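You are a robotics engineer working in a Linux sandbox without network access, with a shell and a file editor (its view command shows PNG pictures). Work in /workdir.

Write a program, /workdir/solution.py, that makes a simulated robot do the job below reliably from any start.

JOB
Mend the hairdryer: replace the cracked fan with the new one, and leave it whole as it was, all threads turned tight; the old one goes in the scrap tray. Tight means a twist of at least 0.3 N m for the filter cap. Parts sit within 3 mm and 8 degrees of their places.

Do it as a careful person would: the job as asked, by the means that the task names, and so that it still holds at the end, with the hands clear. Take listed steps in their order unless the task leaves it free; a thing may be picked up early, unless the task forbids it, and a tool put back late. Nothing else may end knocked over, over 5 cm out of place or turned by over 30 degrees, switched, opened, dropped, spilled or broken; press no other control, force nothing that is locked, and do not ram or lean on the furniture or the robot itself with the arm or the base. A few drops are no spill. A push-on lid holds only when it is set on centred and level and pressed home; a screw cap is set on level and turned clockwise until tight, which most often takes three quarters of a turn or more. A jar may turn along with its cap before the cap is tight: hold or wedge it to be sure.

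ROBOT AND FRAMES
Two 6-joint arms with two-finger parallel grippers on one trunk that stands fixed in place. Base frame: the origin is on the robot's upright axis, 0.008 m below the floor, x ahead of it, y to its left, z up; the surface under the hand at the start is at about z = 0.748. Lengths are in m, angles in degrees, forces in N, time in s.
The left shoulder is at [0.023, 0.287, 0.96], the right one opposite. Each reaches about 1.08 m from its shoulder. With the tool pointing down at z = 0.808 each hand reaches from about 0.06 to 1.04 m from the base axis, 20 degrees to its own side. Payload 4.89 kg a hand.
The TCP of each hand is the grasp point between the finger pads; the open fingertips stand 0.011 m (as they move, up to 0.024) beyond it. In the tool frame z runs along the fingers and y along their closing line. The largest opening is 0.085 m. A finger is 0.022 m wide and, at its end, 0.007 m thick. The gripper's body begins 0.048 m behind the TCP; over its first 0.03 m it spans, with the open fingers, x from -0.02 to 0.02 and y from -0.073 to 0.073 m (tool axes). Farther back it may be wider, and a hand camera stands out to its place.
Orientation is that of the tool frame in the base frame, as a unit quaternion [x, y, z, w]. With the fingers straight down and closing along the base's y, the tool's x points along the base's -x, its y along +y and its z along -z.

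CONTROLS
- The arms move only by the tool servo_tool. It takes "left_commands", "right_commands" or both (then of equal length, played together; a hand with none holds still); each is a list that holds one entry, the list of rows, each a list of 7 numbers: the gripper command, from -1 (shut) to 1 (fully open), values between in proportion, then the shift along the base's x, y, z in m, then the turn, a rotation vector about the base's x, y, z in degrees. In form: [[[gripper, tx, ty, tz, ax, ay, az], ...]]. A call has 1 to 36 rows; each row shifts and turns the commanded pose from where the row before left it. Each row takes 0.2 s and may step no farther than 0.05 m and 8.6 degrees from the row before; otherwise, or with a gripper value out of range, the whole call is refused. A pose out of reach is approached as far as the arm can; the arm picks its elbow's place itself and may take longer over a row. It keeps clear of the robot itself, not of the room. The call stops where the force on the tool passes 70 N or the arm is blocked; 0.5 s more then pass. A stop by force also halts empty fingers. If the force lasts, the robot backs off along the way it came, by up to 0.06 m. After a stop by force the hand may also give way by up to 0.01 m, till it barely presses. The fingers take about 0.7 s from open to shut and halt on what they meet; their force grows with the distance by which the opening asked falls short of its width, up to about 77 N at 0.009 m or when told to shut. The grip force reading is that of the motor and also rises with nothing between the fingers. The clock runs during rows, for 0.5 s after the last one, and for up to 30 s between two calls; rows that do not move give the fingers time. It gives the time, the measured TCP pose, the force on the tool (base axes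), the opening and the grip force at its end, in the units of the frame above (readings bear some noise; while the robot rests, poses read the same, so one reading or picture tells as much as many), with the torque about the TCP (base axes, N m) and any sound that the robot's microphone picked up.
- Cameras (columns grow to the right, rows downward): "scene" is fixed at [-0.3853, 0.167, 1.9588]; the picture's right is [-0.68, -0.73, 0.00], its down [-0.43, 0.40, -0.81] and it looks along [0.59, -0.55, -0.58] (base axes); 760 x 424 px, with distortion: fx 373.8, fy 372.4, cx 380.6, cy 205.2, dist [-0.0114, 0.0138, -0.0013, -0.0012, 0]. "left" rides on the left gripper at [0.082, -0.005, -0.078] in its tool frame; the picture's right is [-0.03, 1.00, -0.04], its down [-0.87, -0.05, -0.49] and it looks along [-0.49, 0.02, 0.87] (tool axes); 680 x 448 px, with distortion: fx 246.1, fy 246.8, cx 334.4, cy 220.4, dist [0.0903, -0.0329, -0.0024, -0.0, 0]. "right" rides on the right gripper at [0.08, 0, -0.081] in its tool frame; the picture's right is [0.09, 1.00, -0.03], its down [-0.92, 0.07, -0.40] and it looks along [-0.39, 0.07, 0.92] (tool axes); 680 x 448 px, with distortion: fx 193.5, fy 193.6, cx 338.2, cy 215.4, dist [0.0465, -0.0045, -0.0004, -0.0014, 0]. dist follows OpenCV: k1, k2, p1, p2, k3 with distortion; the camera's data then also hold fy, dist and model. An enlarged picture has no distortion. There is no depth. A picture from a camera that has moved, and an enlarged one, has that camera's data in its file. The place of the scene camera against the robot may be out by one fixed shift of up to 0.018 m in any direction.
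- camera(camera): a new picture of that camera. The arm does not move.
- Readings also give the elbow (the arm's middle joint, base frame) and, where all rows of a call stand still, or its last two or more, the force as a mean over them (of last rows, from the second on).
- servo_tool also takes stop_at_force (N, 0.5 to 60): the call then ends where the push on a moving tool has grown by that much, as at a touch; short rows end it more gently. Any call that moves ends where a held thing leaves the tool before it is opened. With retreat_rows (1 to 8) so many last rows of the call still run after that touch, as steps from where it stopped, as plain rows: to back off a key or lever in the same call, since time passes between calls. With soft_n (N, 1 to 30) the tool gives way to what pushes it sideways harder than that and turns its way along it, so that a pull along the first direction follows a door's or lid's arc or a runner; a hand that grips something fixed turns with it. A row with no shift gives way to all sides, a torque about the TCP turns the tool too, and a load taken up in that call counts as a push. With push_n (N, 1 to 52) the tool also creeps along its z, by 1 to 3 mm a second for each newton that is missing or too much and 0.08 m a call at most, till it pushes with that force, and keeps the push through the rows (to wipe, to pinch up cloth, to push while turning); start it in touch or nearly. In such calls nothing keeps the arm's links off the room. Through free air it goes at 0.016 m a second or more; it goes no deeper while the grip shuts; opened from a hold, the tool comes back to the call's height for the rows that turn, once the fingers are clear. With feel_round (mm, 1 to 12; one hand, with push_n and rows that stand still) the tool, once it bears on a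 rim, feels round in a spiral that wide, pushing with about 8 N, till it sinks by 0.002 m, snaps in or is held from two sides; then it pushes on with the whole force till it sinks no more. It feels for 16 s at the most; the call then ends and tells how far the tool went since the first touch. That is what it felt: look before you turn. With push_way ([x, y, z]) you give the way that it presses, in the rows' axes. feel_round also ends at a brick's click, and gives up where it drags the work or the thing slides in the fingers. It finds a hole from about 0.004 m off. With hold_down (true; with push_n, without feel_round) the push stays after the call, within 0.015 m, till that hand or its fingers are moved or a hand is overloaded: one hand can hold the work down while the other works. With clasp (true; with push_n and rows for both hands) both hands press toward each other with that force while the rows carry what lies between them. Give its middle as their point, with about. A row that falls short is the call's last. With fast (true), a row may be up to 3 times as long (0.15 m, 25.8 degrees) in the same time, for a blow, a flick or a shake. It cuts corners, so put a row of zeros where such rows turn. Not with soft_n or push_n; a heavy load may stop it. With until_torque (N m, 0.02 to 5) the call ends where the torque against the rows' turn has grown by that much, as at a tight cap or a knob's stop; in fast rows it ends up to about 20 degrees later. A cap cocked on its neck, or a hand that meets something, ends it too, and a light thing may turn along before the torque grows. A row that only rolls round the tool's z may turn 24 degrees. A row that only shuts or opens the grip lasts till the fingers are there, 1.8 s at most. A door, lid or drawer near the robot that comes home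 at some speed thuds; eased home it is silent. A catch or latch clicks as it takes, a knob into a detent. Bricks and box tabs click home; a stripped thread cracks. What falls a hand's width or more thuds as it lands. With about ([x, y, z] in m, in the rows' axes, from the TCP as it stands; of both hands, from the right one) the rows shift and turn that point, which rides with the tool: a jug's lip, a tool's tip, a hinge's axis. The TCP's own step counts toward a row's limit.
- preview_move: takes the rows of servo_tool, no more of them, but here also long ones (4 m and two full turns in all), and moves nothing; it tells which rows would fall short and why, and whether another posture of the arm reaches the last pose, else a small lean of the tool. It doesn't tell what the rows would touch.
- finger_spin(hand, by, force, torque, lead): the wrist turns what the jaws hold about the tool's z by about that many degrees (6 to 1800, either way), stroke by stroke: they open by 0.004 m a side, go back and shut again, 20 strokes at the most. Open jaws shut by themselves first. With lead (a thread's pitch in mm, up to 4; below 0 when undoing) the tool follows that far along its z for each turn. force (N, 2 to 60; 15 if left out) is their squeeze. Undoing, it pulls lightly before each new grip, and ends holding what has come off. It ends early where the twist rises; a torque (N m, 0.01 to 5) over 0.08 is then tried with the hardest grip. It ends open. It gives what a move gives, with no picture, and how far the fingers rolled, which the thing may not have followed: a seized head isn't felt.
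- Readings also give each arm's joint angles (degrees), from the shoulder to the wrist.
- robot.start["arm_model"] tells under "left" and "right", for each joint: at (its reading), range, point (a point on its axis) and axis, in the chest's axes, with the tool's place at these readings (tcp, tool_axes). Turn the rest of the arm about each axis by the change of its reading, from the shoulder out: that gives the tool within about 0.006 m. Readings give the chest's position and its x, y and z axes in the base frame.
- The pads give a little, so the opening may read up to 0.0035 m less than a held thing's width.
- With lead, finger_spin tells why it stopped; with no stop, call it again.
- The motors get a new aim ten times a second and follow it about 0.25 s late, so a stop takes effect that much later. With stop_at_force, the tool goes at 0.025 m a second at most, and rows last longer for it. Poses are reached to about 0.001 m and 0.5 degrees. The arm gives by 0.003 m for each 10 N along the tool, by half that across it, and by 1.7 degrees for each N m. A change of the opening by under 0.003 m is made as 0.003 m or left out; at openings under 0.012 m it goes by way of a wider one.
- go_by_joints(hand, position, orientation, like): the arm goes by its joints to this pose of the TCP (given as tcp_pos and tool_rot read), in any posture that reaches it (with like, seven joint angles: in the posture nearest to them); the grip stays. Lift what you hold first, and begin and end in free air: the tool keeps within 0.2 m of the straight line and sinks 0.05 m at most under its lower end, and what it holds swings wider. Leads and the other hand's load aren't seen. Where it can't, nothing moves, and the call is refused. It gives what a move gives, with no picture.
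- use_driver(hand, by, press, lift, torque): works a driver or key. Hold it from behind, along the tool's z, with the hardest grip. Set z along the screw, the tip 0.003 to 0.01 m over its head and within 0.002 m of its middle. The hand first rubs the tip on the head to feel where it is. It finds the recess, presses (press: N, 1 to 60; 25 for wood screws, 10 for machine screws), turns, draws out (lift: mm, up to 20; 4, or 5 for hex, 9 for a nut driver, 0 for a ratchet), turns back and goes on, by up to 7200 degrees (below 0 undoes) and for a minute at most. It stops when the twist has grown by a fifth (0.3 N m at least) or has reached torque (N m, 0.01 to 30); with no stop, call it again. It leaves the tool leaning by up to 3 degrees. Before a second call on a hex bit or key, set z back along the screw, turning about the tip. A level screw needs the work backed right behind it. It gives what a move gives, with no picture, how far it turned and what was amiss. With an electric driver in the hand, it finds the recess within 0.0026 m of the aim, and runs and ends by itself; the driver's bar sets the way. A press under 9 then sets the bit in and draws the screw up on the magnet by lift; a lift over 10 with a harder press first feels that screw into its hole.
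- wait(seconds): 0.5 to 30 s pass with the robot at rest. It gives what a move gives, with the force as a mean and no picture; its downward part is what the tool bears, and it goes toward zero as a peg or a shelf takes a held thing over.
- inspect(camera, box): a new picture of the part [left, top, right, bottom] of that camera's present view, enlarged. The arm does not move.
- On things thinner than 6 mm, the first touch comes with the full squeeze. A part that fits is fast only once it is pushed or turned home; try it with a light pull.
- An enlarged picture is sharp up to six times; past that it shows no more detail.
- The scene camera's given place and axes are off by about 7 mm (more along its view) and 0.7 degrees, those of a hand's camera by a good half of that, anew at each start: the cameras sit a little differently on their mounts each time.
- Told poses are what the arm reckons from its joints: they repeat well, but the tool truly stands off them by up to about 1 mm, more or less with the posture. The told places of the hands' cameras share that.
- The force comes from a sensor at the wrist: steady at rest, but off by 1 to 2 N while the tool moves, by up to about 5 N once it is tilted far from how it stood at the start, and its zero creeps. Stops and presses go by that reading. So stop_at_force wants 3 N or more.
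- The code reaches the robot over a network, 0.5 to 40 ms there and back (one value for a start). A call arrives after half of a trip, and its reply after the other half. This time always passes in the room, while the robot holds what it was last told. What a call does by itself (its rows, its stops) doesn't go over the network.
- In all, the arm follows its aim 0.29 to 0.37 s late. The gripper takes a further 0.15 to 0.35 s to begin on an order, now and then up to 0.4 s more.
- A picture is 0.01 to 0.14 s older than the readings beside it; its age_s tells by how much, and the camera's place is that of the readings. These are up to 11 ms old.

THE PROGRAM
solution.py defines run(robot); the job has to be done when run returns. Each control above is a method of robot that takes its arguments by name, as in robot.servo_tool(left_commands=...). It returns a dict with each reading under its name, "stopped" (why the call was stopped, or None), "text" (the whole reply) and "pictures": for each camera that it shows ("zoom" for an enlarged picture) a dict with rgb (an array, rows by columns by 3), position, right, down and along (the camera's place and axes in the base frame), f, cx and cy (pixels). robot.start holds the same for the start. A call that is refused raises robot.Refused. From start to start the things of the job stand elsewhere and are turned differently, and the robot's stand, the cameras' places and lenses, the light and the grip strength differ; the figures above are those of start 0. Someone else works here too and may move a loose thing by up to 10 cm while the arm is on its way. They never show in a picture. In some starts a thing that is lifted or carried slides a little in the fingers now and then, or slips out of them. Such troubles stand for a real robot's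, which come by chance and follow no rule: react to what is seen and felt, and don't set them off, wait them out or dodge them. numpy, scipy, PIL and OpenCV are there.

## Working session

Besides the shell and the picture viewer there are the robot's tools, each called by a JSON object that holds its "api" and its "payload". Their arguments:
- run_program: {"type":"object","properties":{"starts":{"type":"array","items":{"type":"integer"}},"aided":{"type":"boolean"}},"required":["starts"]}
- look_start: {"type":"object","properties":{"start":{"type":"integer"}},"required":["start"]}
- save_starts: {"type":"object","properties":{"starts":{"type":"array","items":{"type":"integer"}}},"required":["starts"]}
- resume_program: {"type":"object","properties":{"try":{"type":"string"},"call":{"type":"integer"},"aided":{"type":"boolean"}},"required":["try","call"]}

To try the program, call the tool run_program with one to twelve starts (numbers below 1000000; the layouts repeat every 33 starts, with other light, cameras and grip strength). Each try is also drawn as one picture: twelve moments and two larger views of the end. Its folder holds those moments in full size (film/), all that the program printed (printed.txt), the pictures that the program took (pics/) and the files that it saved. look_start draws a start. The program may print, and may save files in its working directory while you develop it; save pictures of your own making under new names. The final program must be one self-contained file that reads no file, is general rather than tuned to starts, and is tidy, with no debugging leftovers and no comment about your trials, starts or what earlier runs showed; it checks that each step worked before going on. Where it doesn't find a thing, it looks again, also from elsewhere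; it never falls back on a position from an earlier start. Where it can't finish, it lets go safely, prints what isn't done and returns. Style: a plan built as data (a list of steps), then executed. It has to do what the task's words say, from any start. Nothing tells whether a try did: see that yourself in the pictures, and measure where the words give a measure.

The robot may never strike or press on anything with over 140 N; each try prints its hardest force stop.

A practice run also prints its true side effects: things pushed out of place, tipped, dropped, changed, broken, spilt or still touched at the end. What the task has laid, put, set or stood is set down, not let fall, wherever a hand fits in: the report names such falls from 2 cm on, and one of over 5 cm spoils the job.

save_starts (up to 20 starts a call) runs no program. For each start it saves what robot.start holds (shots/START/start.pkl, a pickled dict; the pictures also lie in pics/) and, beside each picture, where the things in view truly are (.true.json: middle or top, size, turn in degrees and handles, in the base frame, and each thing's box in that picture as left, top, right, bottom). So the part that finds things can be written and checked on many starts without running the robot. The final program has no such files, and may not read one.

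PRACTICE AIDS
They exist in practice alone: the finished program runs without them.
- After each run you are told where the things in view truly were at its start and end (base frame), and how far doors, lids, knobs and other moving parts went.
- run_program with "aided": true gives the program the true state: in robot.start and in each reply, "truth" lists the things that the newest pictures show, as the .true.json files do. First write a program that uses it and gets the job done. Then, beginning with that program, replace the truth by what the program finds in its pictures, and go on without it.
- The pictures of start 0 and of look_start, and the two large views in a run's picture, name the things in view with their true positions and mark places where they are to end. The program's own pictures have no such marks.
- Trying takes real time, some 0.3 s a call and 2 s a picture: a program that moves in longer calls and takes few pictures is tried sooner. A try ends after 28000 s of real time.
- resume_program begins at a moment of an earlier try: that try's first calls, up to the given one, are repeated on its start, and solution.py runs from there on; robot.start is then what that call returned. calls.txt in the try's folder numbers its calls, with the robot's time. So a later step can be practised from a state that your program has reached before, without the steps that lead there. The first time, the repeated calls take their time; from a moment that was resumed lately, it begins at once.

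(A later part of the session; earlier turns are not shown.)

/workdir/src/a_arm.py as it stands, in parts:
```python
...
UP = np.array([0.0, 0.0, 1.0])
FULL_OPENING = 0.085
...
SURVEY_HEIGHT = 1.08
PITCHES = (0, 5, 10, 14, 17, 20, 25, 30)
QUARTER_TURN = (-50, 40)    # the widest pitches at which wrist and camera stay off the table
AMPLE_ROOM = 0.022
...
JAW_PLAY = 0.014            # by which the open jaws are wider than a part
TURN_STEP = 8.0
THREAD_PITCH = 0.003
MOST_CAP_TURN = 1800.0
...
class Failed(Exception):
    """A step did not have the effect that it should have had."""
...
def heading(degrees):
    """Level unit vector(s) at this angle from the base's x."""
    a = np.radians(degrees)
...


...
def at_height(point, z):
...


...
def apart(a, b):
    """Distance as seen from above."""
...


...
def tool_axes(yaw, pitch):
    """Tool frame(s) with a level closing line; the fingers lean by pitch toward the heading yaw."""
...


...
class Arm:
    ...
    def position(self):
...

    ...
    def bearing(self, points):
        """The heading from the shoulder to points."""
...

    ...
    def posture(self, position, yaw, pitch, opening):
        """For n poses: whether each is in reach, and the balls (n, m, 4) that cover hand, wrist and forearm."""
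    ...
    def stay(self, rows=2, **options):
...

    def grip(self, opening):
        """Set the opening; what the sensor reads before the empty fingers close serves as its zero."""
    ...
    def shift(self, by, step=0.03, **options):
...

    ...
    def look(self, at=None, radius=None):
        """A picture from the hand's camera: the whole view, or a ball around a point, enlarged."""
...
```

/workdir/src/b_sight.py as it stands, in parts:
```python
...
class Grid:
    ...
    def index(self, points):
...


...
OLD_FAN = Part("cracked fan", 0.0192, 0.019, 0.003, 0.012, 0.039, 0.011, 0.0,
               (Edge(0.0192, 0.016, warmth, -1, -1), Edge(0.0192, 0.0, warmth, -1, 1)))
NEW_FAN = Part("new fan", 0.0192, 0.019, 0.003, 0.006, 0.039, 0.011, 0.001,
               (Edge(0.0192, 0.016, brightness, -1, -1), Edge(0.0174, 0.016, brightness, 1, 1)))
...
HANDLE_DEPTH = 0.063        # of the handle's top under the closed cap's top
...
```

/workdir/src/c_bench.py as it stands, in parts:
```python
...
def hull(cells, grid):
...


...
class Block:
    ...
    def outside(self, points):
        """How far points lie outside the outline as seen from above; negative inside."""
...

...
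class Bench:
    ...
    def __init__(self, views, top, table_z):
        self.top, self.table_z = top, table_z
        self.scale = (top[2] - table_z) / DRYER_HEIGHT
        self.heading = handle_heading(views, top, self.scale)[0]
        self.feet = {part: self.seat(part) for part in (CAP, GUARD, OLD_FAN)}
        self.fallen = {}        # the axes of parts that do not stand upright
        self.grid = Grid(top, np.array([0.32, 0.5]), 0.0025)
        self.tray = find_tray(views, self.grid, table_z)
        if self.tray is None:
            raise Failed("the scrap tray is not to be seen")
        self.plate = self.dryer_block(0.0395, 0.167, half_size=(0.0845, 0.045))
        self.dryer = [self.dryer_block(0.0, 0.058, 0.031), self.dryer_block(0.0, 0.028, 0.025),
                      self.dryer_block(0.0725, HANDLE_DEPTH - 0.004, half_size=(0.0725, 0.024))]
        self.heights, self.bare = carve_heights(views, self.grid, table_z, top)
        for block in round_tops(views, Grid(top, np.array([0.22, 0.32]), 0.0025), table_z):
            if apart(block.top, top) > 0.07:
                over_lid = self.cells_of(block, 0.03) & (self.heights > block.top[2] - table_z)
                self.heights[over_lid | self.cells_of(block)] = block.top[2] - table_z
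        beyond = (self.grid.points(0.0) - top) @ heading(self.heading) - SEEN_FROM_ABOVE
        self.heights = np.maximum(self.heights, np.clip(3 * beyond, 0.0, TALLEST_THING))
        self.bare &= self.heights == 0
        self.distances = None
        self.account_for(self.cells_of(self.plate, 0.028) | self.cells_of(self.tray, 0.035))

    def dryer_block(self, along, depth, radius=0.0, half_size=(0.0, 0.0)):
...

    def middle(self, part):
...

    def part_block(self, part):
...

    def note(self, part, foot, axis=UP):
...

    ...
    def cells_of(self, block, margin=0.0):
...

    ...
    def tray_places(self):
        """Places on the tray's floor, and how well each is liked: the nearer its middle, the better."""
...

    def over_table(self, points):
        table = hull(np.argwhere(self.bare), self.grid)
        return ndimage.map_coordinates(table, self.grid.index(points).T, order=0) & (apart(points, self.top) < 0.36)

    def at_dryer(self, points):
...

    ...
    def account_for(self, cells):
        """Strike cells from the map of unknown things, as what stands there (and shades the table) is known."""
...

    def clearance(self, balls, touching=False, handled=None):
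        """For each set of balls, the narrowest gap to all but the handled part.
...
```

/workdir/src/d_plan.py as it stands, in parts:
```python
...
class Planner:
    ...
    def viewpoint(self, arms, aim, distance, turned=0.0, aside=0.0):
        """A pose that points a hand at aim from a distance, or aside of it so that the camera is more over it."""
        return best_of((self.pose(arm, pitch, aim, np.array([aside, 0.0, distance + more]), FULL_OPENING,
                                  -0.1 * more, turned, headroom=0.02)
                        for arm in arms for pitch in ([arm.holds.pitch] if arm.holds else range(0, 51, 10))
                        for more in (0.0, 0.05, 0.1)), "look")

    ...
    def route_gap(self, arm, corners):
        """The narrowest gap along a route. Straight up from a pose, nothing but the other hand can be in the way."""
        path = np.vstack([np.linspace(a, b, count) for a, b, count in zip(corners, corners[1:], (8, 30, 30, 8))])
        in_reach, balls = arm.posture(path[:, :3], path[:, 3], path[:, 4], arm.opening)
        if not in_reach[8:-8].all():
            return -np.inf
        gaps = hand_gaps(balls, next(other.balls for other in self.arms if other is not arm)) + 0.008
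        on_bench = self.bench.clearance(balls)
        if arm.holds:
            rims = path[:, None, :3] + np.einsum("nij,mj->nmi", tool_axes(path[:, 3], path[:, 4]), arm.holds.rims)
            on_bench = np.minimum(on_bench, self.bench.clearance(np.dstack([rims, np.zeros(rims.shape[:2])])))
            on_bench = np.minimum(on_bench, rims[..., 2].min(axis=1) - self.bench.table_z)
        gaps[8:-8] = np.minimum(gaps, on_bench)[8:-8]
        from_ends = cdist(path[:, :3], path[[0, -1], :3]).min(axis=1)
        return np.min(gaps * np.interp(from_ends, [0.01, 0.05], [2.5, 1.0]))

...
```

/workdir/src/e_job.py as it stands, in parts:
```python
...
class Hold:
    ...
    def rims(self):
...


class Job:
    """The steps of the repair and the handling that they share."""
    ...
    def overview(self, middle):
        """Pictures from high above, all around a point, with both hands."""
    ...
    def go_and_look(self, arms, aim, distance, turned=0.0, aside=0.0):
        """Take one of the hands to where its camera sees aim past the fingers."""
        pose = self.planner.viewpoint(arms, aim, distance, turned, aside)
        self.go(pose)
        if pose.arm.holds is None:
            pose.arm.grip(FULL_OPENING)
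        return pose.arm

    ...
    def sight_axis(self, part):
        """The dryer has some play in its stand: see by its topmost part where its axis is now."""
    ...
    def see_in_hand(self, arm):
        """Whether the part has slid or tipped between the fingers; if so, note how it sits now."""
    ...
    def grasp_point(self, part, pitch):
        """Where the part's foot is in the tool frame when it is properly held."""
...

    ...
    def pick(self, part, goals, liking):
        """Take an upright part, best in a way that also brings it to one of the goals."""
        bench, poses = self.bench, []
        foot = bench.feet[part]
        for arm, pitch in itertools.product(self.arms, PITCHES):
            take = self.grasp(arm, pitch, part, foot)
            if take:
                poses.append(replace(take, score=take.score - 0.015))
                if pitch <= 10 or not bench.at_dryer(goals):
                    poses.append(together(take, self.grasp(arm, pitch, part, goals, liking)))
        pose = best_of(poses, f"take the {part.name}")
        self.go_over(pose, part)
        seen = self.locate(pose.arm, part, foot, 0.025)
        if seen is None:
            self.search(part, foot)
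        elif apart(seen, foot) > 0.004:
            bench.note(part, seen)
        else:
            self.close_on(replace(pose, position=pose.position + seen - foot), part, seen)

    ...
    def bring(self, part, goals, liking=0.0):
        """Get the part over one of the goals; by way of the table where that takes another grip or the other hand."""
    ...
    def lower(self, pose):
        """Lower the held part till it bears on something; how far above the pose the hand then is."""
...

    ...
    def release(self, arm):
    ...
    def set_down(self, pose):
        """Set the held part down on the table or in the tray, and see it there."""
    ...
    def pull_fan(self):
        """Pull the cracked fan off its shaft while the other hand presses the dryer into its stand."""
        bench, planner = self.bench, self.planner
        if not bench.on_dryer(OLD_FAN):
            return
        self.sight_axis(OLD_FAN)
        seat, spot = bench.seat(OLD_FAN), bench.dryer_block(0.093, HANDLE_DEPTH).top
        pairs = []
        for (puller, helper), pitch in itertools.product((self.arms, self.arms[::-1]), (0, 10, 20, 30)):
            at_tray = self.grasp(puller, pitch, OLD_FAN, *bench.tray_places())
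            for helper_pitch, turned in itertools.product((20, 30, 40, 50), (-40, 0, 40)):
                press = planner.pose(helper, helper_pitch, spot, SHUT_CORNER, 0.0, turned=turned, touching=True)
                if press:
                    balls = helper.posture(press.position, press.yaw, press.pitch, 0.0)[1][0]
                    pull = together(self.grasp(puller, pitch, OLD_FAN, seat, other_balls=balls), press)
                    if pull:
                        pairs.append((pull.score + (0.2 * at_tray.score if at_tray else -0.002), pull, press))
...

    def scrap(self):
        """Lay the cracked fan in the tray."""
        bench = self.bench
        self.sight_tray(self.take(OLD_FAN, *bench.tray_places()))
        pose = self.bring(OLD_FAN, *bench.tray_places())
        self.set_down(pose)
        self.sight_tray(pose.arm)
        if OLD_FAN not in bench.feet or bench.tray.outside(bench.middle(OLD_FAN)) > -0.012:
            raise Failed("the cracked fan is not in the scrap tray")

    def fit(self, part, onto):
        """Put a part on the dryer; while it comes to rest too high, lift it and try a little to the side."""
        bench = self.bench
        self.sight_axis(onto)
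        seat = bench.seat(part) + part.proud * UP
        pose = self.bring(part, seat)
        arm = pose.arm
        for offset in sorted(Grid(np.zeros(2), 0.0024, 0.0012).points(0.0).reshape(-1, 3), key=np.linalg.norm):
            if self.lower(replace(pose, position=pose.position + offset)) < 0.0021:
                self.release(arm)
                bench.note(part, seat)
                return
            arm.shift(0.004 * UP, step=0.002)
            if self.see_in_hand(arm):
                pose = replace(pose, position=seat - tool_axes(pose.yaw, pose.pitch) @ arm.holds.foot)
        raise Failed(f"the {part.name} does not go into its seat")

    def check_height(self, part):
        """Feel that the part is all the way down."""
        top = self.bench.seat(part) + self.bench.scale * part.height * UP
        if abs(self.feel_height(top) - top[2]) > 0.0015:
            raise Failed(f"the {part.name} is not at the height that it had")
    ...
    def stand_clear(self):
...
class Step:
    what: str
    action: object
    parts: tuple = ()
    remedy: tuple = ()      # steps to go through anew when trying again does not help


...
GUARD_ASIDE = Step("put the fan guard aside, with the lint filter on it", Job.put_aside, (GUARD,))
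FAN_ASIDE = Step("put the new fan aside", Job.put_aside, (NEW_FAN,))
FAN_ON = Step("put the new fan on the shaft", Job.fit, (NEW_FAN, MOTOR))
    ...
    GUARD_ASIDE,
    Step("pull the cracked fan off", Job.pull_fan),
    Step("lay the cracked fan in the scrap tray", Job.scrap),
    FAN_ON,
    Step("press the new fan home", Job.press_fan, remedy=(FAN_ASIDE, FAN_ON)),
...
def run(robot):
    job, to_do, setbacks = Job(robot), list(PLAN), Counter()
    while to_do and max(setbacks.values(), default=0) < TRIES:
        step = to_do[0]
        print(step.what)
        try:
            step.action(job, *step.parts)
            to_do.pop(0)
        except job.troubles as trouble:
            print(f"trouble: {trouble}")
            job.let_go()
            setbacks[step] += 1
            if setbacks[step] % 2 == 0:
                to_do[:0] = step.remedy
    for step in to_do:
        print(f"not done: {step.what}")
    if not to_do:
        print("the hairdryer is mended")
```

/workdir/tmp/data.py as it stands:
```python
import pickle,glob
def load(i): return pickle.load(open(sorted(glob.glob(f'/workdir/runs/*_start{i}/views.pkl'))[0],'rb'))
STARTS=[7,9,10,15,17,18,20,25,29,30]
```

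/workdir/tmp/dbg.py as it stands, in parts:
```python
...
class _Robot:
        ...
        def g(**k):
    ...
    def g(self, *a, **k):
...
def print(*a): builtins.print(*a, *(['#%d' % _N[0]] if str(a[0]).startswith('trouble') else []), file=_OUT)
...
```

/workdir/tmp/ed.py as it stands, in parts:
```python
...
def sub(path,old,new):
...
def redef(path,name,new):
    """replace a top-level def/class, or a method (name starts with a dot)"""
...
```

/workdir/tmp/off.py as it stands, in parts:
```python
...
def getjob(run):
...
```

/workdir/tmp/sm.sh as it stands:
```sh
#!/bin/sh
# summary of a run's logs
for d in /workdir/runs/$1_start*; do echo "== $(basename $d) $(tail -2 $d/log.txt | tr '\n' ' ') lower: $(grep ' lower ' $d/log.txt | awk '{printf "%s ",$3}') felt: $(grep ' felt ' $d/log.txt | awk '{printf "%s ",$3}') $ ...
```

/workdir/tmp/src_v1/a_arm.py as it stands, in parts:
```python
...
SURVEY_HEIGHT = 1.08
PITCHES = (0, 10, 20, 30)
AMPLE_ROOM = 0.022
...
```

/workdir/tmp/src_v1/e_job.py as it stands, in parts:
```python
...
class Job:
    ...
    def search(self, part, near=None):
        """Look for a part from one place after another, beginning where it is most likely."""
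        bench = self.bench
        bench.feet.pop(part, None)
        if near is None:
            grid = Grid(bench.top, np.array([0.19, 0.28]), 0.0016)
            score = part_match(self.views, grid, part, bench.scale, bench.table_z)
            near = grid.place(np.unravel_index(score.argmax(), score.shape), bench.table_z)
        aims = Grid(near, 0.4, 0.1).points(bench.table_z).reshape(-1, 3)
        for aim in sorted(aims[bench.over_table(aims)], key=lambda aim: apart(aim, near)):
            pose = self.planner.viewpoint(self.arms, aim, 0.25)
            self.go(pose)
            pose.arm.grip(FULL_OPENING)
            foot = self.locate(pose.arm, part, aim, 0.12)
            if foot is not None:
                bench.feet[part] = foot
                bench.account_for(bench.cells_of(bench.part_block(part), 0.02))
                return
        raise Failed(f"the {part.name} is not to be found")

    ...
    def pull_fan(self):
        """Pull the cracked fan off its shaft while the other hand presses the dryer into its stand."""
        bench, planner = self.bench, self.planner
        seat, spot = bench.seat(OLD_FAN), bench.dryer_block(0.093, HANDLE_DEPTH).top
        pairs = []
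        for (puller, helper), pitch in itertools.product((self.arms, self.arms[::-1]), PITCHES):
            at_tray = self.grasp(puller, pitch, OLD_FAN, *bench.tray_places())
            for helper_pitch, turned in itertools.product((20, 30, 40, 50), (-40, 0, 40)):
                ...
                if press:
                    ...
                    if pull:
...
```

View /workdir/tmp/a.png

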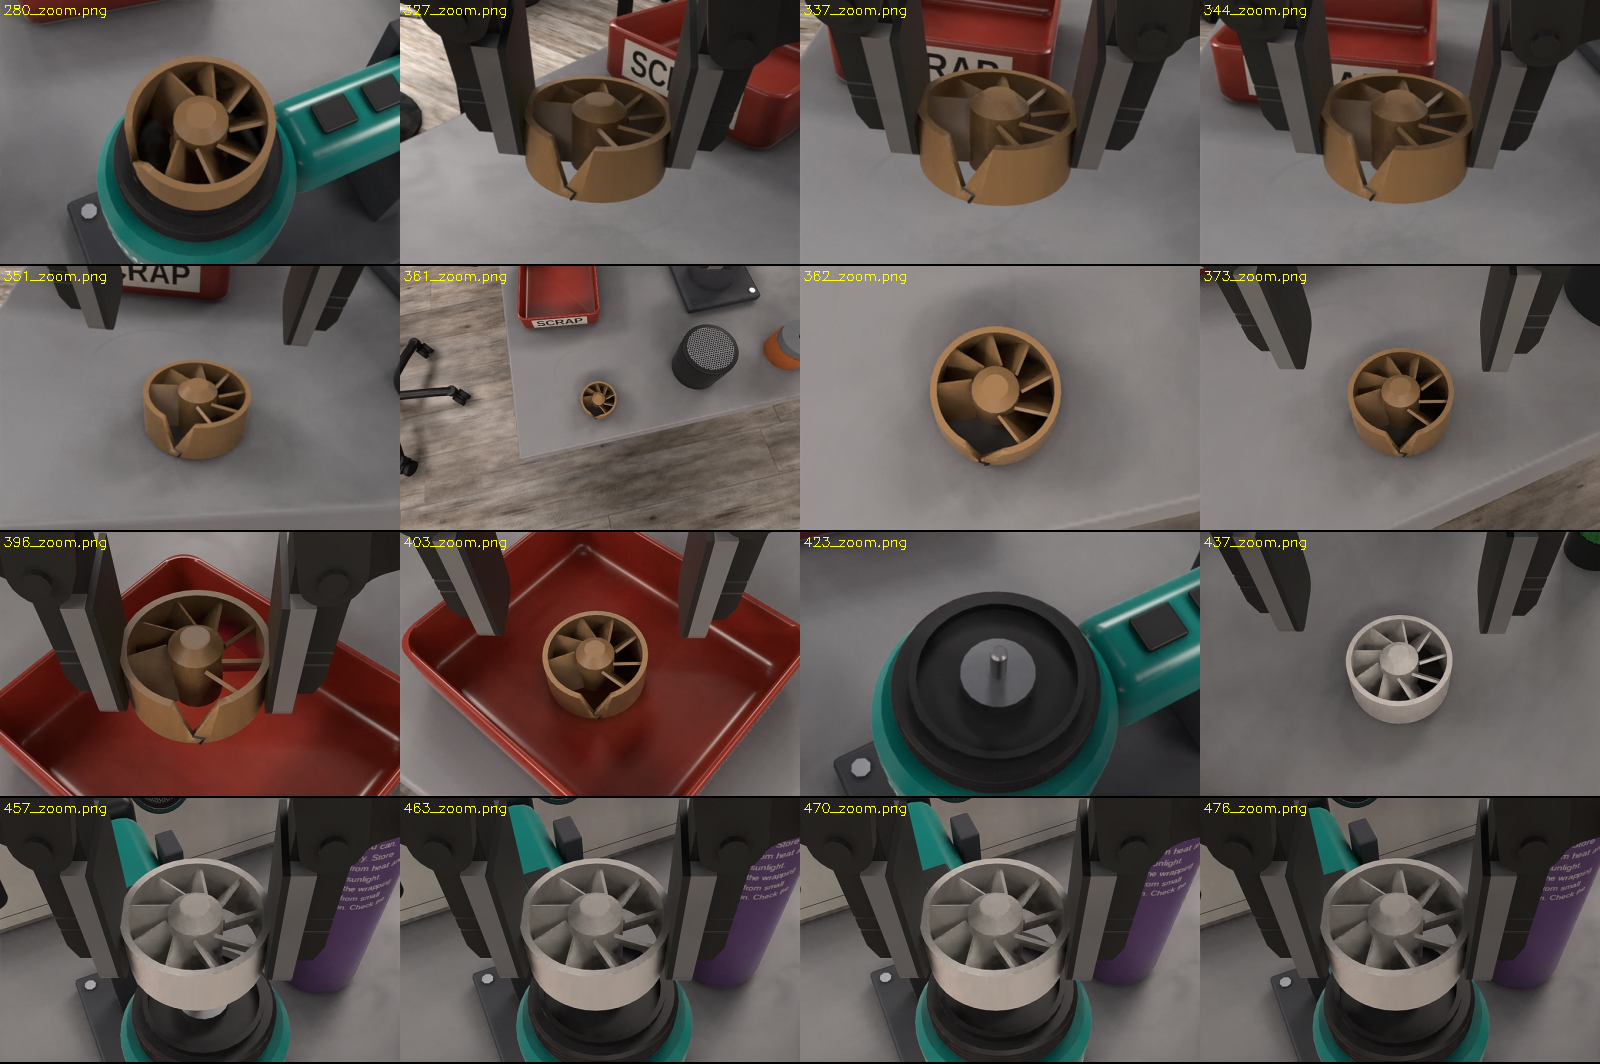

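```bash
cd /workdir/tmp; python - <<'E'
from ed import *
e='../src/e_job.py'; c='../src/c_bench.py'; d='../src/d_plan.py'
redef(e,'.sight_tray','''
    def sight_tray(self):
        """See that the tray is where it was, or else where it is now."""
        bench = self.bench
        view = self.go_and_look(self.arms, bench.tray.top, 0.2, aside=0.06).look()
        tray = find_tray([view], bench.grid, bench.table_z)
        if tray is None or apart(tray.top, bench.tray.top) > 0.012:
            self.stand_clear()
            bench.find_tray(self.overview(self.middle))
''')
redef(e,'.scrap','''
    def scrap(self):
        """Lay the cracked fan in the tray."""
        bench = self.bench
        self.set_down(self.bring(OLD_FAN, *bench.tray_places()))
        self.sight_tray()
        if OLD_FAN not in bench.feet or bench.tray.outside(bench.middle(OLD_FAN)) > -0.012:
            raise Failed("the cracked fan is not in the scrap tray")
''')
redef(e,'.fit','''
    def fit(self, part, onto):
        """Put a part on the dryer, feeling round for its seat while it comes to rest too high."""
        self.sight_axis(onto)
        seat = self.bench.seat(part) + part.proud * UP
        pose = self.bring(part, seat)
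        arm = pose.arm
        for offset in (np.zeros(3), *0.0018 * heading(np.arange(0.0, 720.0, 144.0))):
            pose = replace(pose, position=seat + offset - tool_axes(pose.yaw, pose.pitch) @ arm.holds.foot)
            too_high = self.lower(pose) > SEAT_PLAY
            if too_high and not self.see_in_hand(arm):
                arm.stay(5, push_n=10, feel_round=2, push_way=[0, 0, -1])
                too_high = arm.position[2] - pose.position[2] > SEAT_PLAY
                arm.shift(0.001 * UP)
            if not too_high:
                self.release(arm)
                self.bench.note(part, seat)
                return
            arm.shift(0.004 * UP, step=0.002)
        raise Failed(f"the {part.name} does not go into its seat")
''')
sub(e,'''        if pose.arm.holds is None:
            pose.arm.grip(FULL_OPENING)
''','''        pose.arm.grip(FULL_OPENING)
''')
sub(d,'''for pitch in ([arm.holds.pitch] if arm.holds else range(0, 51, 10))
                        for more''','''for pitch in range(0, 51, 10) for more''')
sub(e,'''    Step("pull the cracked fan off", Job.pull_fan),
    Step("lay the cracked fan in the scrap tray", Job.scrap),
''','''    SIGHT_TRAY,
    Step("pull the cracked fan off", Job.pull_fan),
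    Step("lay the cracked fan in the scrap tray", Job.scrap, remedy=(SIGHT_TRAY,)),
''')
sub(e,'''FAN_ASIDE = Step(''','''SIGHT_TRAY = Step("see where the scrap tray is", Job.sight_tray)
FAN_ASIDE = Step(''')
sub(e,'''            if setbacks[step] % 2 == 0:
                to_do[:0] = step.remedy
''','''            to_do[:0] = step.remedy
''')
sub(e,"# steps to go through anew when trying again does not help","# steps to go through anew before it is tried again")
sub('../src/a_arm.py','TURN_STEP = 8.0\n','SEAT_PLAY = 0.0018          # by which a seated part may seem to stand too high\nTURN_STEP = 8.0\n')
sub(c,'''        self.tray = find_tray(views, self.grid, table_z)
        if self.tray is None:
            raise Failed("the scrap tray is not to be seen")
''','')
sub(c,'''        self.distances = None
        self.account_for(self.cells_of(self.plate, 0.028) | self.cells_of(self.tray, 0.035))
''','''        self.extent = hull(np.argwhere(self.bare), self.grid)
        self.distances = self.tray = None
        self.account_for(self.cells_of(self.plate, 0.028))
        self.find_tray(views)

    def find_tray(self, views):
        tray = find_tray(views, self.grid, self.table_z)
        if tray is None:
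            raise Failed("the scrap tray is not to be seen")
        self.tray = tray
        self.account_for(self.cells_of(tray, 0.035))
''')
redef(c,'.over_table','''
    def over_table(self, points):
        return ndimage.map_coordinates(self.extent, self.grid.index(points).T, order=0)
''')
sub(d,'''            on_bench = np.minimum(on_bench, self.bench.clearance(np.dstack([rims, np.zeros(rims.shape[:2])])))
            on_bench = np.minimum(on_bench, rims[..., 2].min(axis=1) - self.bench.table_z)
''','''            on_bench = np.min([on_bench, self.bench.clearance(np.dstack([rims, np.zeros(rims.shape[:2])])),
                               rims[..., 2].min(axis=1) - self.bench.table_z,
                               np.where(self.bench.over_table(path), np.inf, AMPLE_ROOM / 2)], axis=0)
''')
E
cat > t17.py <<'E'
from off import *
for run in sys.argv[1:]:
    job,V,th=getjob(run); B=job.bench; t0=[v.th['new fan'] for v in V if 'new fan' in v.th][0]; f=at_height(t0['centre'],B.table_z)
    B.feet={NEW_FAN:f}; B.account_for(B.cells_of(B.part_block(NEW_FAN),0.02)); B.feet={}
    for a in job.arms:
        for p in (-25,-20,-17,-14,10,14,17,20,25,30):
            T=np.arange(-180,181,4.); yaws=a.bearing(f)+T; pos=f-tool_axes(yaws,p)@job.grasp_point(NEW_FAN,p)
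            ok,balls=a.posture(pos,yaws,p,.054); g=np.array([B.clearance(balls[:,k:k+1]) for k in range(balls.shape[1])]); g[:,~ok]=-9
            i=g.min(0).argmax(); o=np.argsort(g[:,i])[:3]
            if ok.any(): print(a.name,p,int(T[i]),[(int(k),round(g[k,i]*1e3)) for k in o],a.posture(pos[i]+.06*UP,yaws[i],p,0)[0])
E
python t17.py 021_start25; python - <<'E'
import pickle; m=pickle.load(open('/workdir/shots/25/start.pkl','rb'))['arm_model']; print(m['right']['range'])
E
```

```text
[[-170.0, 170.0], [-95.0, 112.0], [0.0, 0.0], [2.0, 164.0], [-66.0, 273.0], [-170.0, 170.0], [-175.0, 175.0]]Traceback (most recent call last):
  File "/workdir/tmp/t17.py", line 3, in <module>
    job,V,th=getjob(run); B=job.bench; t0=[v.th['new fan'] for v in V if 'new fan' in v.th][0]; f=at_height(t0['centre'],B.table_z)
             ~~~~~~^^^^^
  File "/workdir/tmp/off.py", line 32, in getjob
    st=pickle.load(open(f'/workdir/shots/{n%33}/start.pkl','rb')); job=Job(types.SimpleNamespace(start=st))
                                                                       ~~~^^^^^^^^^^^^^^^^^^^^^^^^^^^^^^^^^
  File "sol", line 969, in __init__
AttributeError: 'types.SimpleNamespace' object has no attribute 'Refused'
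```

```bash
cd /workdir/tmp; sed -i 's/SimpleNamespace(start=st)/SimpleNamespace(start=st,Refused=KeyError)/' off.py; python t17.py 021_start25
```

```text
left -25 160 [(17, -20), (18, -12), (16, 6)] [False]
left 25 -8 [(17, -11), (18, -11), (9, -6)] [ True]
left 30 -4 [(18, -24), (17, -21), (9, -1)] [ True]
right -25 -168 [(19, -37), (17, -36), (20, -29)] [ True]
right -20 -168 [(17, -30), (20, -29), (19, -25)] [ True]
right -17 -168 [(20, -24), (9, -22), (17, -22)] [ True]
right -14 -164 [(9, -25), (20, -21), (17, -11)] [False]
right 14 4 [(17, -14), (20, -12), (21, 0)] [False]
right 17 8 [(20, -20), (17, -20), (19, -12)] [ True]
right 20 -44 [(17, -28), (18, -18), (16, 14)] [False]
right 25 -52 [(18, -36), (17, -31), (19, 3)] [False]
right 30 8 [(19, -40), (17, -37), (20, -20)] [ True]
```

```bash
cd /workdir/tmp; python - <<'E'
from ed import *
e='../src/e_job.py'; c='../src/c_bench.py'; a='../src/a_arm.py'
sub(c,'''        self.dryer = [self.dryer_block(0.0, 0.058, 0.031), self.dryer_block(0.0, 0.028, 0.025),
                      self.dryer_block(0.0725, HANDLE_DEPTH - 0.004, half_size=(0.0725, 0.024))]
''','''        body, neck, shaft = (self.dryer_block(0.0, *size) for size in ((0.056, 0.031), (0.041, 0.025), (0.029, 0.003)))
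        handle = self.dryer_block(0.0725, HANDLE_DEPTH - 0.002, half_size=(0.0725, 0.016))
        fork = self.dryer_block(0.092, HANDLE_DEPTH - 0.004, half_size=(0.009, 0.025))
        self.dryer = [body, neck, shaft, handle, fork]
''')
sub(a,'PITCHES = (0, 5, 10, 14, 17, 20, 25, 30)','PITCHES = (0, 10, 20, 30)')
sub(e,'''itertools.product(self.arms, PITCHES):
            take''','''itertools.product(self.arms, range(PITCHES[-1] + 1)):
            take''')
sub(e,'''if pitch <= 10 or not bench.at_dryer(goals):''','''if pitch in (PITCHES[:2] if bench.at_dryer(goals) else PITCHES):''')
sub(e,'''self.arms[::-1]), (0, 10, 20, 30)):''','''self.arms[::-1]), PITCHES):''')
E
sed -i 's/for p in (-25,-20,-17,-14,10,14,17,20,25,30)/for p in (12,14,16,22,23,24,25,27)/' t17.py; python t17.py 021_start25; cd ..; ./build.sh
```

```text
left 24 -8 [(18, 0), (17, 3), (9, 3)] [False]
left 25 -8 [(18, -1), (17, 1), (9, 2)] [ True]
left 27 -8 [(17, -4), (18, -3), (9, 1)] [ True]
right 14 4 [(17, -14), (20, -12), (21, 0)] [False]
right 16 8 [(20, -19), (17, -17), (19, -8)] [ True]
right 22 -48 [(17, -30), (18, -26), (16, 12)] [False]
right 23 12 [(19, -33), (17, -30), (20, -30)] [ True]
right 24 -52 [(18, -32), (17, -30), (19, 7)] [False]
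right 25 -52 [(18, -36), (17, -31), (19, 3)] [False]
right 27 8 [(17, -39), (19, -35), (20, -22)] [ True]
1619 solution.py
```

{"api": "run_program", "payload": {"starts": [25,10,24,28,12,13,14,16,19,21,22,23], "aided": true}}

```text
start 25: the program ran to its end; ended at 1123 s after 790 calls; force stops 0; side effects: none; picture: runs/027_start25/film.png
truly, at the start (base frame, m): new fan middle [0.962, -0.044, 0.758], turned -123.0 degrees; filter cap middle [0.818, 0.075, 0.907], turned -86.0 degrees; scrap tray inside top [0.823, 0.232, 0.752], turned -83.0 degrees; silver shampoo bottle middle [0.767, -0.071, 0.843], turned 95.0 degrees; cordless hairdryer middle [0.879, 0.079, 0.832], turned -86.0 degrees; scrap tray middle [0.823, 0.232, 0.762], turned -83.0 degrees
truly, at the end (base frame, m): fan guard middle [0.819, 0.076, 0.909], turned -92.0 degrees; lint filter middle [0.819, 0.076, 0.926], turned -74.0 degrees; new fan middle [0.818, 0.076, 0.904], turned -47.0 degrees; filter cap middle [0.818, 0.076, 0.907], turned 26.0 degrees; cracked fan middle [0.82, 0.234, 0.762], turned -115.0 degrees; scrap tray inside top [0.824, 0.232, 0.752], turned -83.0 degrees

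start 10: the program ran to its end; ended at 995 s after 706 calls; force stops 0; side effects: none; picture: runs/027_start10/film.png
truly, at the start (base frame, m): new fan middle [0.924, -0.071, 0.759], turned -176.0 degrees; filter cap middle [0.792, 0.046, 0.899], turned -87.0 degrees; scrap tray inside top [0.788, 0.203, 0.753], turned -98.0 degrees; disinfectant jar middle [0.705, -0.155, 0.876], turned 163.0 degrees; cordless hairdryer middle [0.849, 0.049, 0.829], turned -87.0 degrees; blue hair spike middle [0.807, -0.264, 0.794], turned -53.0 degrees; green hair spike middle [0.83, -0.178, 0.789], turned -109.0 degrees
truly, at the end (base frame, m): fan guard middle [0.793, 0.046, 0.9], turned -87.0 degrees; lint filter middle [0.793, 0.045, 0.916], turned -92.0 degrees; new fan middle [0.792, 0.046, 0.896], turned 178.0 degrees; filter cap middle [0.792, 0.046, 0.899], turned -45.0 degrees; cracked fan middle [0.786, 0.201, 0.763], turned -78.0 degrees; scrap tray inside top [0.788, 0.203, 0.753], turned -98.0 degrees

start 24: the program ran to its end; ended at 246 s after 189 calls; force stops 0; side effects: none; picture: runs/027_start24/film.png
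truly, at the start (base frame, m): new fan middle [0.908, -0.183, 0.745], turned 148.0 degrees; filter cap middle [0.81, -0.045, 0.889], turned -93.0 degrees; scrap tray inside top [0.861, 0.13, 0.739], turned -87.0 degrees; green hair spike middle [0.741, -0.259, 0.774], turned -123.0 degrees; dry shampoo can middle [0.69, 0.151, 0.83], turned -9.0 degrees; orange hair spike middle [0.791, -0.271, 0.768], turned -145.0 degrees; blue hair spike middle [0.778, -0.392, 0.779], turned -70.0 degrees; yellow hair spike middle [0.817, -0.359, 0.781], turned -107.0 degrees; cordless hairdryer middle [0.868, -0.048, 0.816], turned -93.0 degrees; display head middle [0.83, -0.525, 0.839], turned -72.0 degrees
truly, at the end (base frame, m): new fan middle [0.908, -0.183, 0.745], turned 148.0 degrees; filter cap middle [0.81, -0.045, 0.889], turned -93.0 degrees; scrap tray inside top [0.861, 0.13, 0.739], turned -87.0 degrees

start 28: the program ran to its end; ended at 1060 s after 711 calls; force stops 0; side effects: none; picture: runs/027_start28/film.png
truly, at the start (base frame, m): new fan middle [0.946, -0.127, 0.759], turned 96.0 degrees; filter cap middle [0.809, -0.002, 0.91], turned -88.0 degrees; scrap tray inside top [0.818, 0.178, 0.753], turned -94.0 degrees; blue hair spike middle [0.746, -0.305, 0.794], turned -78.0 degrees
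truly, at the end (base frame, m): fan guard middle [0.809, -0.002, 0.911], turned -68.0 degrees; lint filter middle [0.81, -0.001, 0.929], turned -56.0 degrees; new fan middle [0.809, -0.002, 0.907], turned 92.0 degrees; filter cap middle [0.809, -0.002, 0.91], turned 36.0 degrees; cracked fan middle [0.816, 0.179, 0.763], turned -17.0 degrees; scrap tray inside top [0.818, 0.178, 0.753], turned -94.0 degrees

start 12: the program ran to its end; ended at 364 s after 244 calls; force stops 0; side effects: dryer cap on the floor; picture: runs/027_start12/film.png
truly, at the start (base frame, m): new fan middle [0.698, -0.062, 0.759], turned -40.0 degrees; filter cap middle [0.817, -0.013, 0.906], turned -85.0 degrees; scrap tray inside top [0.842, 0.165, 0.753], turned -87.0 degrees; blue hair spike middle [0.748, -0.316, 0.795], turned -47.0 degrees
truly, at the end (base frame, m): fan guard middle [0.818, -0.013, 0.907], turned -85.0 degrees; lint filter middle [0.819, -0.013, 0.925], turned -81.0 degrees; new fan middle [0.698, -0.062, 0.759], turned -40.0 degrees; filter cap middle [0.767, 0.081, 0.037], turned 67.0 degrees; scrap tray inside top [0.842, 0.165, 0.753], turned -87.0 degrees

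start 13: the program ran to its end; ended at 1033 s after 693 calls; force stops 0; side effects: none; picture: runs/027_start13/film.png
truly, at the start (base frame, m): new fan middle [0.845, -0.148, 0.757], turned -11.0 degrees; filter cap middle [0.773, -0.014, 0.907], turned -88.0 degrees; scrap tray inside top [0.772, 0.18, 0.751], turned -87.0 degrees; scrap tray middle [0.772, 0.18, 0.761], turned -87.0 degrees; cordless hairdryer middle [0.834, -0.012, 0.832], turned -88.0 degrees; blue hair spike middle [0.686, -0.313, 0.797], turned -45.0 degrees; green hair spike middle [0.746, -0.218, 0.792], turned -120.0 degrees
truly, at the end (base frame, m): fan guard middle [0.774, -0.013, 0.909], turned -104.0 degrees; lint filter middle [0.775, -0.013, 0.926], turned -104.0 degrees; new fan middle [0.773, -0.013, 0.904], turned -1.0 degrees; filter cap middle [0.773, -0.013, 0.907], turned 12.0 degrees; cracked fan middle [0.772, 0.186, 0.761], turned -61.0 degrees; scrap tray inside top [0.772, 0.18, 0.751], turned -87.0 degrees; blue hair spike middle [0.686, -0.313, 0.797], turned -45.0 degrees

start 14: the program ran to its end; ended at 1043 s after 712 calls; force stops 0; side effects: none; picture: runs/027_start14/film.png
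truly, at the start (base frame, m): new fan middle [0.685, -0.023, 0.743], turned -175.0 degrees; filter cap middle [0.742, 0.107, 0.885], turned -85.0 degrees; scrap tray inside top [0.764, 0.293, 0.737], turned -87.0 degrees; silver shampoo bottle middle [0.664, -0.142, 0.828], turned -67.0 degrees; blue hair spike middle [0.681, -0.216, 0.782], turned -77.0 degrees; green hair spike middle [0.729, -0.187, 0.776], turned -57.0 degrees; neck duster middle [0.817, -0.007, 0.804], turned 80.0 degrees; orange hair spike middle [0.793, -0.144, 0.77], turned -93.0 degrees; cordless hairdryer middle [0.8, 0.112, 0.813], turned -85.0 degrees
truly, at the end (base frame, m): fan guard middle [0.743, 0.108, 0.886], turned -86.0 degrees; lint filter middle [0.743, 0.108, 0.903], turned -86.0 degrees; new fan middle [0.743, 0.107, 0.882], turned -165.0 degrees; filter cap middle [0.743, 0.107, 0.885], turned -58.0 degrees; cracked fan middle [0.764, 0.289, 0.747], turned -10.0 degrees; scrap tray inside top [0.764, 0.293, 0.737], turned -87.0 degrees

start 16: the program ran to its end; ended at 247 s after 169 calls; force stops 0; side effects: none; picture: runs/027_start16/film.png
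truly, at the start (base frame, m): new fan middle [0.626, -0.05, 0.74], turned -34.0 degrees; filter cap middle [0.759, -0.034, 0.882], turned -93.0 degrees; scrap tray inside top [0.808, 0.126, 0.735], turned -74.0 degrees; silver shampoo bottle middle [0.675, -0.2, 0.826], turned 17.0 degrees; blue hair spike middle [0.646, -0.312, 0.78], turned -49.0 degrees; cordless hairdryer middle [0.816, -0.037, 0.811], turned -93.0 degrees; green hair spike middle [0.736, -0.328, 0.775], turned -130.0 degrees; hair color box middle [0.858, -0.175, 0.808], turned 46.0 degrees; orange hair spike middle [0.829, -0.241, 0.769], turned -149.0 degrees
truly, at the end (base frame, m): new fan middle [0.626, -0.05, 0.74], turned -34.0 degrees; filter cap middle [0.759, -0.034, 0.882], turned -93.0 degrees; scrap tray inside top [0.808, 0.126, 0.735], turned -74.0 degrees; blue hair spike middle [0.646, -0.312, 0.78], turned -49.0 degrees; display head middle [0.765, -0.512, 0.848], turned -135.0 degrees; silver shampoo bottle middle [0.675, -0.2, 0.826], turned 17.0 degrees

start 19: the program ran to its end; ended at 1145 s after 773 calls; force stops 0; side effects: none; picture: runs/027_start19/film.png
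truly, at the start (base frame, m): new fan middle [0.738, -0.153, 0.751], turned -122.0 degrees; filter cap middle [0.83, -0.044, 0.896], turned -94.0 degrees; scrap tray inside top [0.878, 0.121, 0.746], turned -99.0 degrees; hair color box middle [0.694, -0.338, 0.819], turned 172.0 degrees; display head middle [0.802, -0.532, 0.857], turned -98.0 degrees; blue hair spike middle [0.802, -0.361, 0.79], turned -114.0 degrees; green hair spike middle [0.753, -0.249, 0.785], turned -84.0 degrees; scalp massager middle [0.855, -0.176, 0.821], turned -176.0 degrees; yellow hair spike middle [0.901, -0.317, 0.792], turned -67.0 degrees; orange hair spike middle [0.896, -0.253, 0.779], turned -106.0 degrees
truly, at the end (base frame, m): fan guard middle [0.831, -0.044, 0.897], turned -94.0 degrees; lint filter middle [0.832, -0.044, 0.914], turned -97.0 degrees; new fan middle [0.83, -0.043, 0.893], turned -113.0 degrees; filter cap middle [0.83, -0.043, 0.896], turned -4.0 degrees; cracked fan middle [0.875, 0.115, 0.755], turned -56.0 degrees; scrap tray inside top [0.878, 0.121, 0.746], turned -99.0 degrees; hair color box middle [0.694, -0.338, 0.819], turned 172.0 degrees

start 21: the program ran to its end; ended at 1175 s after 790 calls; force stops 0; side effects: none; picture: runs/027_start21/film.png
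truly, at the start (base frame, m): new fan middle [0.77, -0.22, 0.744], turned 147.0 degrees; filter cap middle [0.814, -0.002, 0.889], turned -84.0 degrees; scrap tray inside top [0.814, 0.15, 0.738], turned -93.0 degrees; neck duster middle [0.729, -0.397, 0.804], turned 154.0 degrees; blue hair spike middle [0.759, -0.298, 0.784], turned -88.0 degrees
truly, at the end (base frame, m): fan guard middle [0.814, -0.001, 0.89], turned -102.0 degrees; lint filter middle [0.815, 0.0, 0.907], turned -103.0 degrees; new fan middle [0.814, -0.001, 0.886], turned 161.0 degrees; filter cap middle [0.814, -0.001, 0.889], turned -10.0 degrees; cracked fan middle [0.814, 0.147, 0.748], turned -65.0 degrees; scrap tray inside top [0.814, 0.15, 0.738], turned -93.0 degrees; neck duster middle [0.729, -0.397, 0.804], turned 154.0 degrees

start 22: the program ran to its end; ended at 1099 s after 750 calls; force stops 0; side effects: none; picture: runs/027_start22/film.png
truly, at the start (base frame, m): new fan middle [0.653, -0.142, 0.74], turned -180.0 degrees; filter cap middle [0.757, 0.075, 0.885], turned -86.0 degrees; scrap tray inside top [0.774, 0.267, 0.735], turned -103.0 degrees; green hair spike middle [0.689, -0.205, 0.773], turned -53.0 degrees; blue hair spike middle [0.668, -0.263, 0.779], turned -118.0 degrees; cordless hairdryer middle [0.816, 0.079, 0.813], turned -86.0 degrees; yellow hair spike middle [0.778, -0.225, 0.781], turned -86.0 degrees; orange hair spike middle [0.815, -0.159, 0.767], turned -50.0 degrees
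truly, at the end (base frame, m): fan guard middle [0.648, 0.145, 0.748], turned -69.0 degrees; lint filter middle [0.648, 0.145, 0.765], turned -69.0 degrees; new fan middle [0.756, -0.046, 0.74], turned -170.0 degrees; filter cap middle [0.647, -0.005, 0.758], turned -95.0 degrees; cracked fan middle [0.772, 0.268, 0.744], turned -65.0 degrees; scrap tray inside top [0.774, 0.267, 0.735], turned -103.0 degrees; display head middle [0.766, -0.421, 0.844], turned -46.0 degrees

start 23: the program ran to its end; ended at 1140 s after 732 calls; force stops 0; side effects: none; picture: runs/027_start23/film.png
truly, at the start (base frame, m): new fan middle [0.739, 0.171, 0.758], turned 164.0 degrees; filter cap middle [0.837, 0.172, 0.898], turned -83.0 degrees; scrap tray inside top [0.833, 0.323, 0.752], turned -79.0 degrees; blue hair spike middle [0.805, -0.213, 0.793], turned -32.0 degrees; green hair spike middle [0.848, -0.117, 0.788], turned -125.0 degrees; orange hair spike middle [0.876, -0.051, 0.782], turned -95.0 degrees
truly, at the end (base frame, m): fan guard middle [0.838, 0.172, 0.899], turned -84.0 degrees; lint filter middle [0.838, 0.172, 0.915], turned -84.0 degrees; new fan middle [0.837, 0.172, 0.895], turned 166.0 degrees; filter cap middle [0.837, 0.172, 0.898], turned 18.0 degrees; cracked fan middle [0.833, 0.321, 0.761], turned -104.0 degrees; scrap tray inside top [0.833, 0.323, 0.752], turned -79.0 degrees
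```

```bash
cd /workdir; tmp/sm.sh 027 5
```

```text
== 027_start10 the hairdryer is mended calls 706 cpu 30  lower: 0.3 0.1 -1.5 -0.3 0.1 0.1 -0.3  felt: 4.1 10.1 0.2 0.2  twist of 0.78
    #323 in hand cracked fan SLID [-1.6 -0.   2. ] 0 vs truth [ 1.   0.9 -1.2] 1
== 027_start12 not done: take the hands clear calls 244 cpu 13  lower:  felt: 1.0 -2.8  
      #224 {} None {'heard': 'thud'} [0.4, 0.3, -0.5] [-0.03, 0.04, 0.0]
trouble: the filter cap slipped out of the fingers #224
      #225 MOVED filter cap [0.681, 0.087, 0.812] -> [0.507, 0.189, 0.443] tilt 76
trouble: the filter cap is not to be found #225
      #226 MOVED filter cap [0.507, 0.189, 0.443] -> [0.766, 0.085, 0.044] tilt 81
== 027_start13 the hairdryer is mended calls 693 cpu 26  lower: -0.1 -0.1 -0.6 0.1 -0.1 -1.0  felt: 2.6 -4.1 0.3 0.1  twist of 0.77
    #226 in hand filter cap SLID [0.5 0.  0.3] 0 vs truth [-0.9 -0.2  0. ] 1
    #230 in hand filter cap SLID [ 0. -0.  0.] 0 vs truth [-0.9 -0.2  0.1] 1
    #234 in hand filter cap SLID [ 0.1  0.  -0. ] 0 vs truth [-0.9 -0.3  0.1] 1
    #333 in hand cracked fan SLID [-1.   0.   1.4] 2 vs truth [-0.5  1.2 -0.5] 0
== 027_start14 the hairdryer is mended calls 712 cpu 27  lower: -0.1 0.3 -1.3 -1.6 0.2 0.3  felt: 9.2 12.0 -0.1 -0.0  twist of 0.74
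    #244 in hand filter cap SLID [0.6 0.  0.6] 0 vs truth [-0.4 -1.   0.5] 1
    #357 in hand cracked fan SLID [-1.   0.   2.2] 0 vs truth [ 0.4  0.1 -1.4] 0
    #364 in hand cracked fan SLID [-0.3  0.  -0. ] 0 vs truth [ 1.3  0.8 -1.2] 0
    #371 in hand cracked fan SLID [-0.2  0.   0.4] 0 vs truth [ 0.6  1.1 -0.8] 1
    #422 in hand new fan SLID [-2.  -0.   1.4] 0 vs truth [ 0.1 -0.5 -0.9] 0
== 027_start16 not done: take the hands clear calls 169 cpu 15  lower:  felt: -5.9 -2.3  
trouble: the new fan is not to be found #115
trouble: the new fan is not to be found #129
trouble: the new fan is not to be found #141
trouble: the new fan is not to be found #150
trouble: the new fan is not to be found #160
== 027_start19 the hairdryer is mended calls 773 cpu 25  lower: 0.7 0.5 -5.5 -0.5 0.2 -0.1  felt: 2.5 1.9 0.3 -0.1  twist of 0.69
    #248 in hand filter cap SLID [0.5 0.  0.3] 0 vs truth [ 0.1 -0.4 -0. ] 1
    #255 in hand filter cap SLID [-0.5  0.  -0.4] 0 vs truth [ 0.1 -0.1  0.2] 1
    #373 in hand cracked fan SLID [-0.8  0.   0.6] 0 vs truth [ 0.5  1.1 -0.1] 1
    #380 in hand cracked fan SLID [-4.5 -0.   7.2] -2 vs truth [ 5.2  6.  -5. ] 1
== 027_start21 the hairdryer is mended calls 790 cpu 26  lower: 0.7 0.3 -0.1 -0.5 -0.2 1.1  felt: 1.8 0.4 0.1 -0.1  twist of 0.85
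    #258 in hand filter cap SLID [ 0.2  0.  -1.3] 0 vs truth [-0.2 -0.6  1. ] 0
    #380 in hand cracked fan SLID [-0.9 -0.   0.8] 0 vs truth [ 0.1  0.2 -0.2] 0
    #451 in hand new fan SLID [-1.   0.  -0.6] 0 vs truth [ 0.2 -0.9 -1.1] 0
== 027_start22 not done: take the hands clear calls 750 cpu 32  lower: 0.9 0.2 -1.3 7.9 0.1 -0.3 0.5 -0.4  felt: -1.7 -2.7  
    #209 in hand filter cap SLID [-0.6 -0.  -0.2] 0 vs truth [-0.1  0.6  0.2] 0
    #298 in hand cracked fan SLID [-0.9  0.   0.9] 0 vs truth [ 1.1  0.2 -0. ] 0
    #305 in hand cracked fan SLID [-1.   0.   2.1] 3 vs truth [ 2.6  0.9 -1.4] 0
trouble: the new fan is still loose #441
trouble: the new fan is still loose #581
== 027_start23 the hairdryer is mended calls 732 cpu 26  lower: -0.4 0.5 -0.4 -0.3 7.1 -0.2 0.4  felt: 9.6 15.1 0.2 -0.0  twist of 0.72
    #368 in hand cracked fan SLID [-2.   0.   2.4] 0 vs truth [ 1.8  1.5 -0.5] 0
    #375 in hand cracked fan SLID [-0.8  0.   0.9] 0 vs truth [ 3.6  1.4 -0.1] 1
    #382 in hand cracked fan SLID [ 1.1 -0.  -1.2] 0 vs truth [1.9 1.2 0.1] 0
    #455 in hand new fan SLID [-2.4  0.   0.8] 0 vs truth [ 0.9 -0.7  0.2] 1
== 027_start24 not done: take the hands clear calls 189 cpu 15  lower:  felt: -5.4 -4.6  
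trouble: the new fan is not to be found #128
trouble: the new fan is not to be found #145
trouble: the new fan is not to be found #158
trouble: the new fan is not to be found #170
trouble: the new fan is not to be found #180
== 027_start25 the hairdryer is mended calls 790 cpu 37  lower: 0.4 0.7 -7.0 -0.6 -1.4 -0.1 0.2  felt: 2.9 -3.2 0.1 0.1  twist of 0.88
    #279 in hand fan guard SLID [-1.3  0.  -0.3] 0 vs truth [ 0.8 -0.3  0. ] 0
    #286 in hand fan guard SLID [ 0.2 -0.   0.4] 0 vs truth [-0.1  0.3  0.3] 0
    #293 in hand fan guard SLID [-0.3  0.  -0.5] 0 vs truth [ 0.4 -0.   0.6] 1
    #365 in hand cracked fan SLID [-5.8 -0.   8.6] -4 vs truth [ 5.1 -5.1 -7. ] 1
    #449 in hand new fan SLID [-1.1  0.   1.3] 0 vs truth [0.3 0.  0. ] 1
== 027_start28 the hairdryer is mended calls 711 cpu 26  lower: 0.1 0.1 -0.8 8.1 0.1 -0.8  felt: 5.0 -2.9 0.4 -0.0  twist of 0.66
    #341 in hand cracked fan SLID [-1.2  0.   1.3] 0 vs truth [ 0.8  0.4 -1.5] 0
      #383 MOVED new fan [0.946, -0.127, 0.759] -> [0.89, -0.105, 0.759] tilt 0
      #384 MOVED new fan [0.89, -0.105, 0.759] -> [0.861, -0.094, 0.759] tilt 0
    #413 in hand new fan SLID [-1.7 -0.   1.7] 0 vs truth [-0.9  0.6 -1.5] 1
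    #415 in hand new fan SLID [ 0.6  0.  -0.9] 0 vs truth [-0.6  1.  -1.1] 1
```

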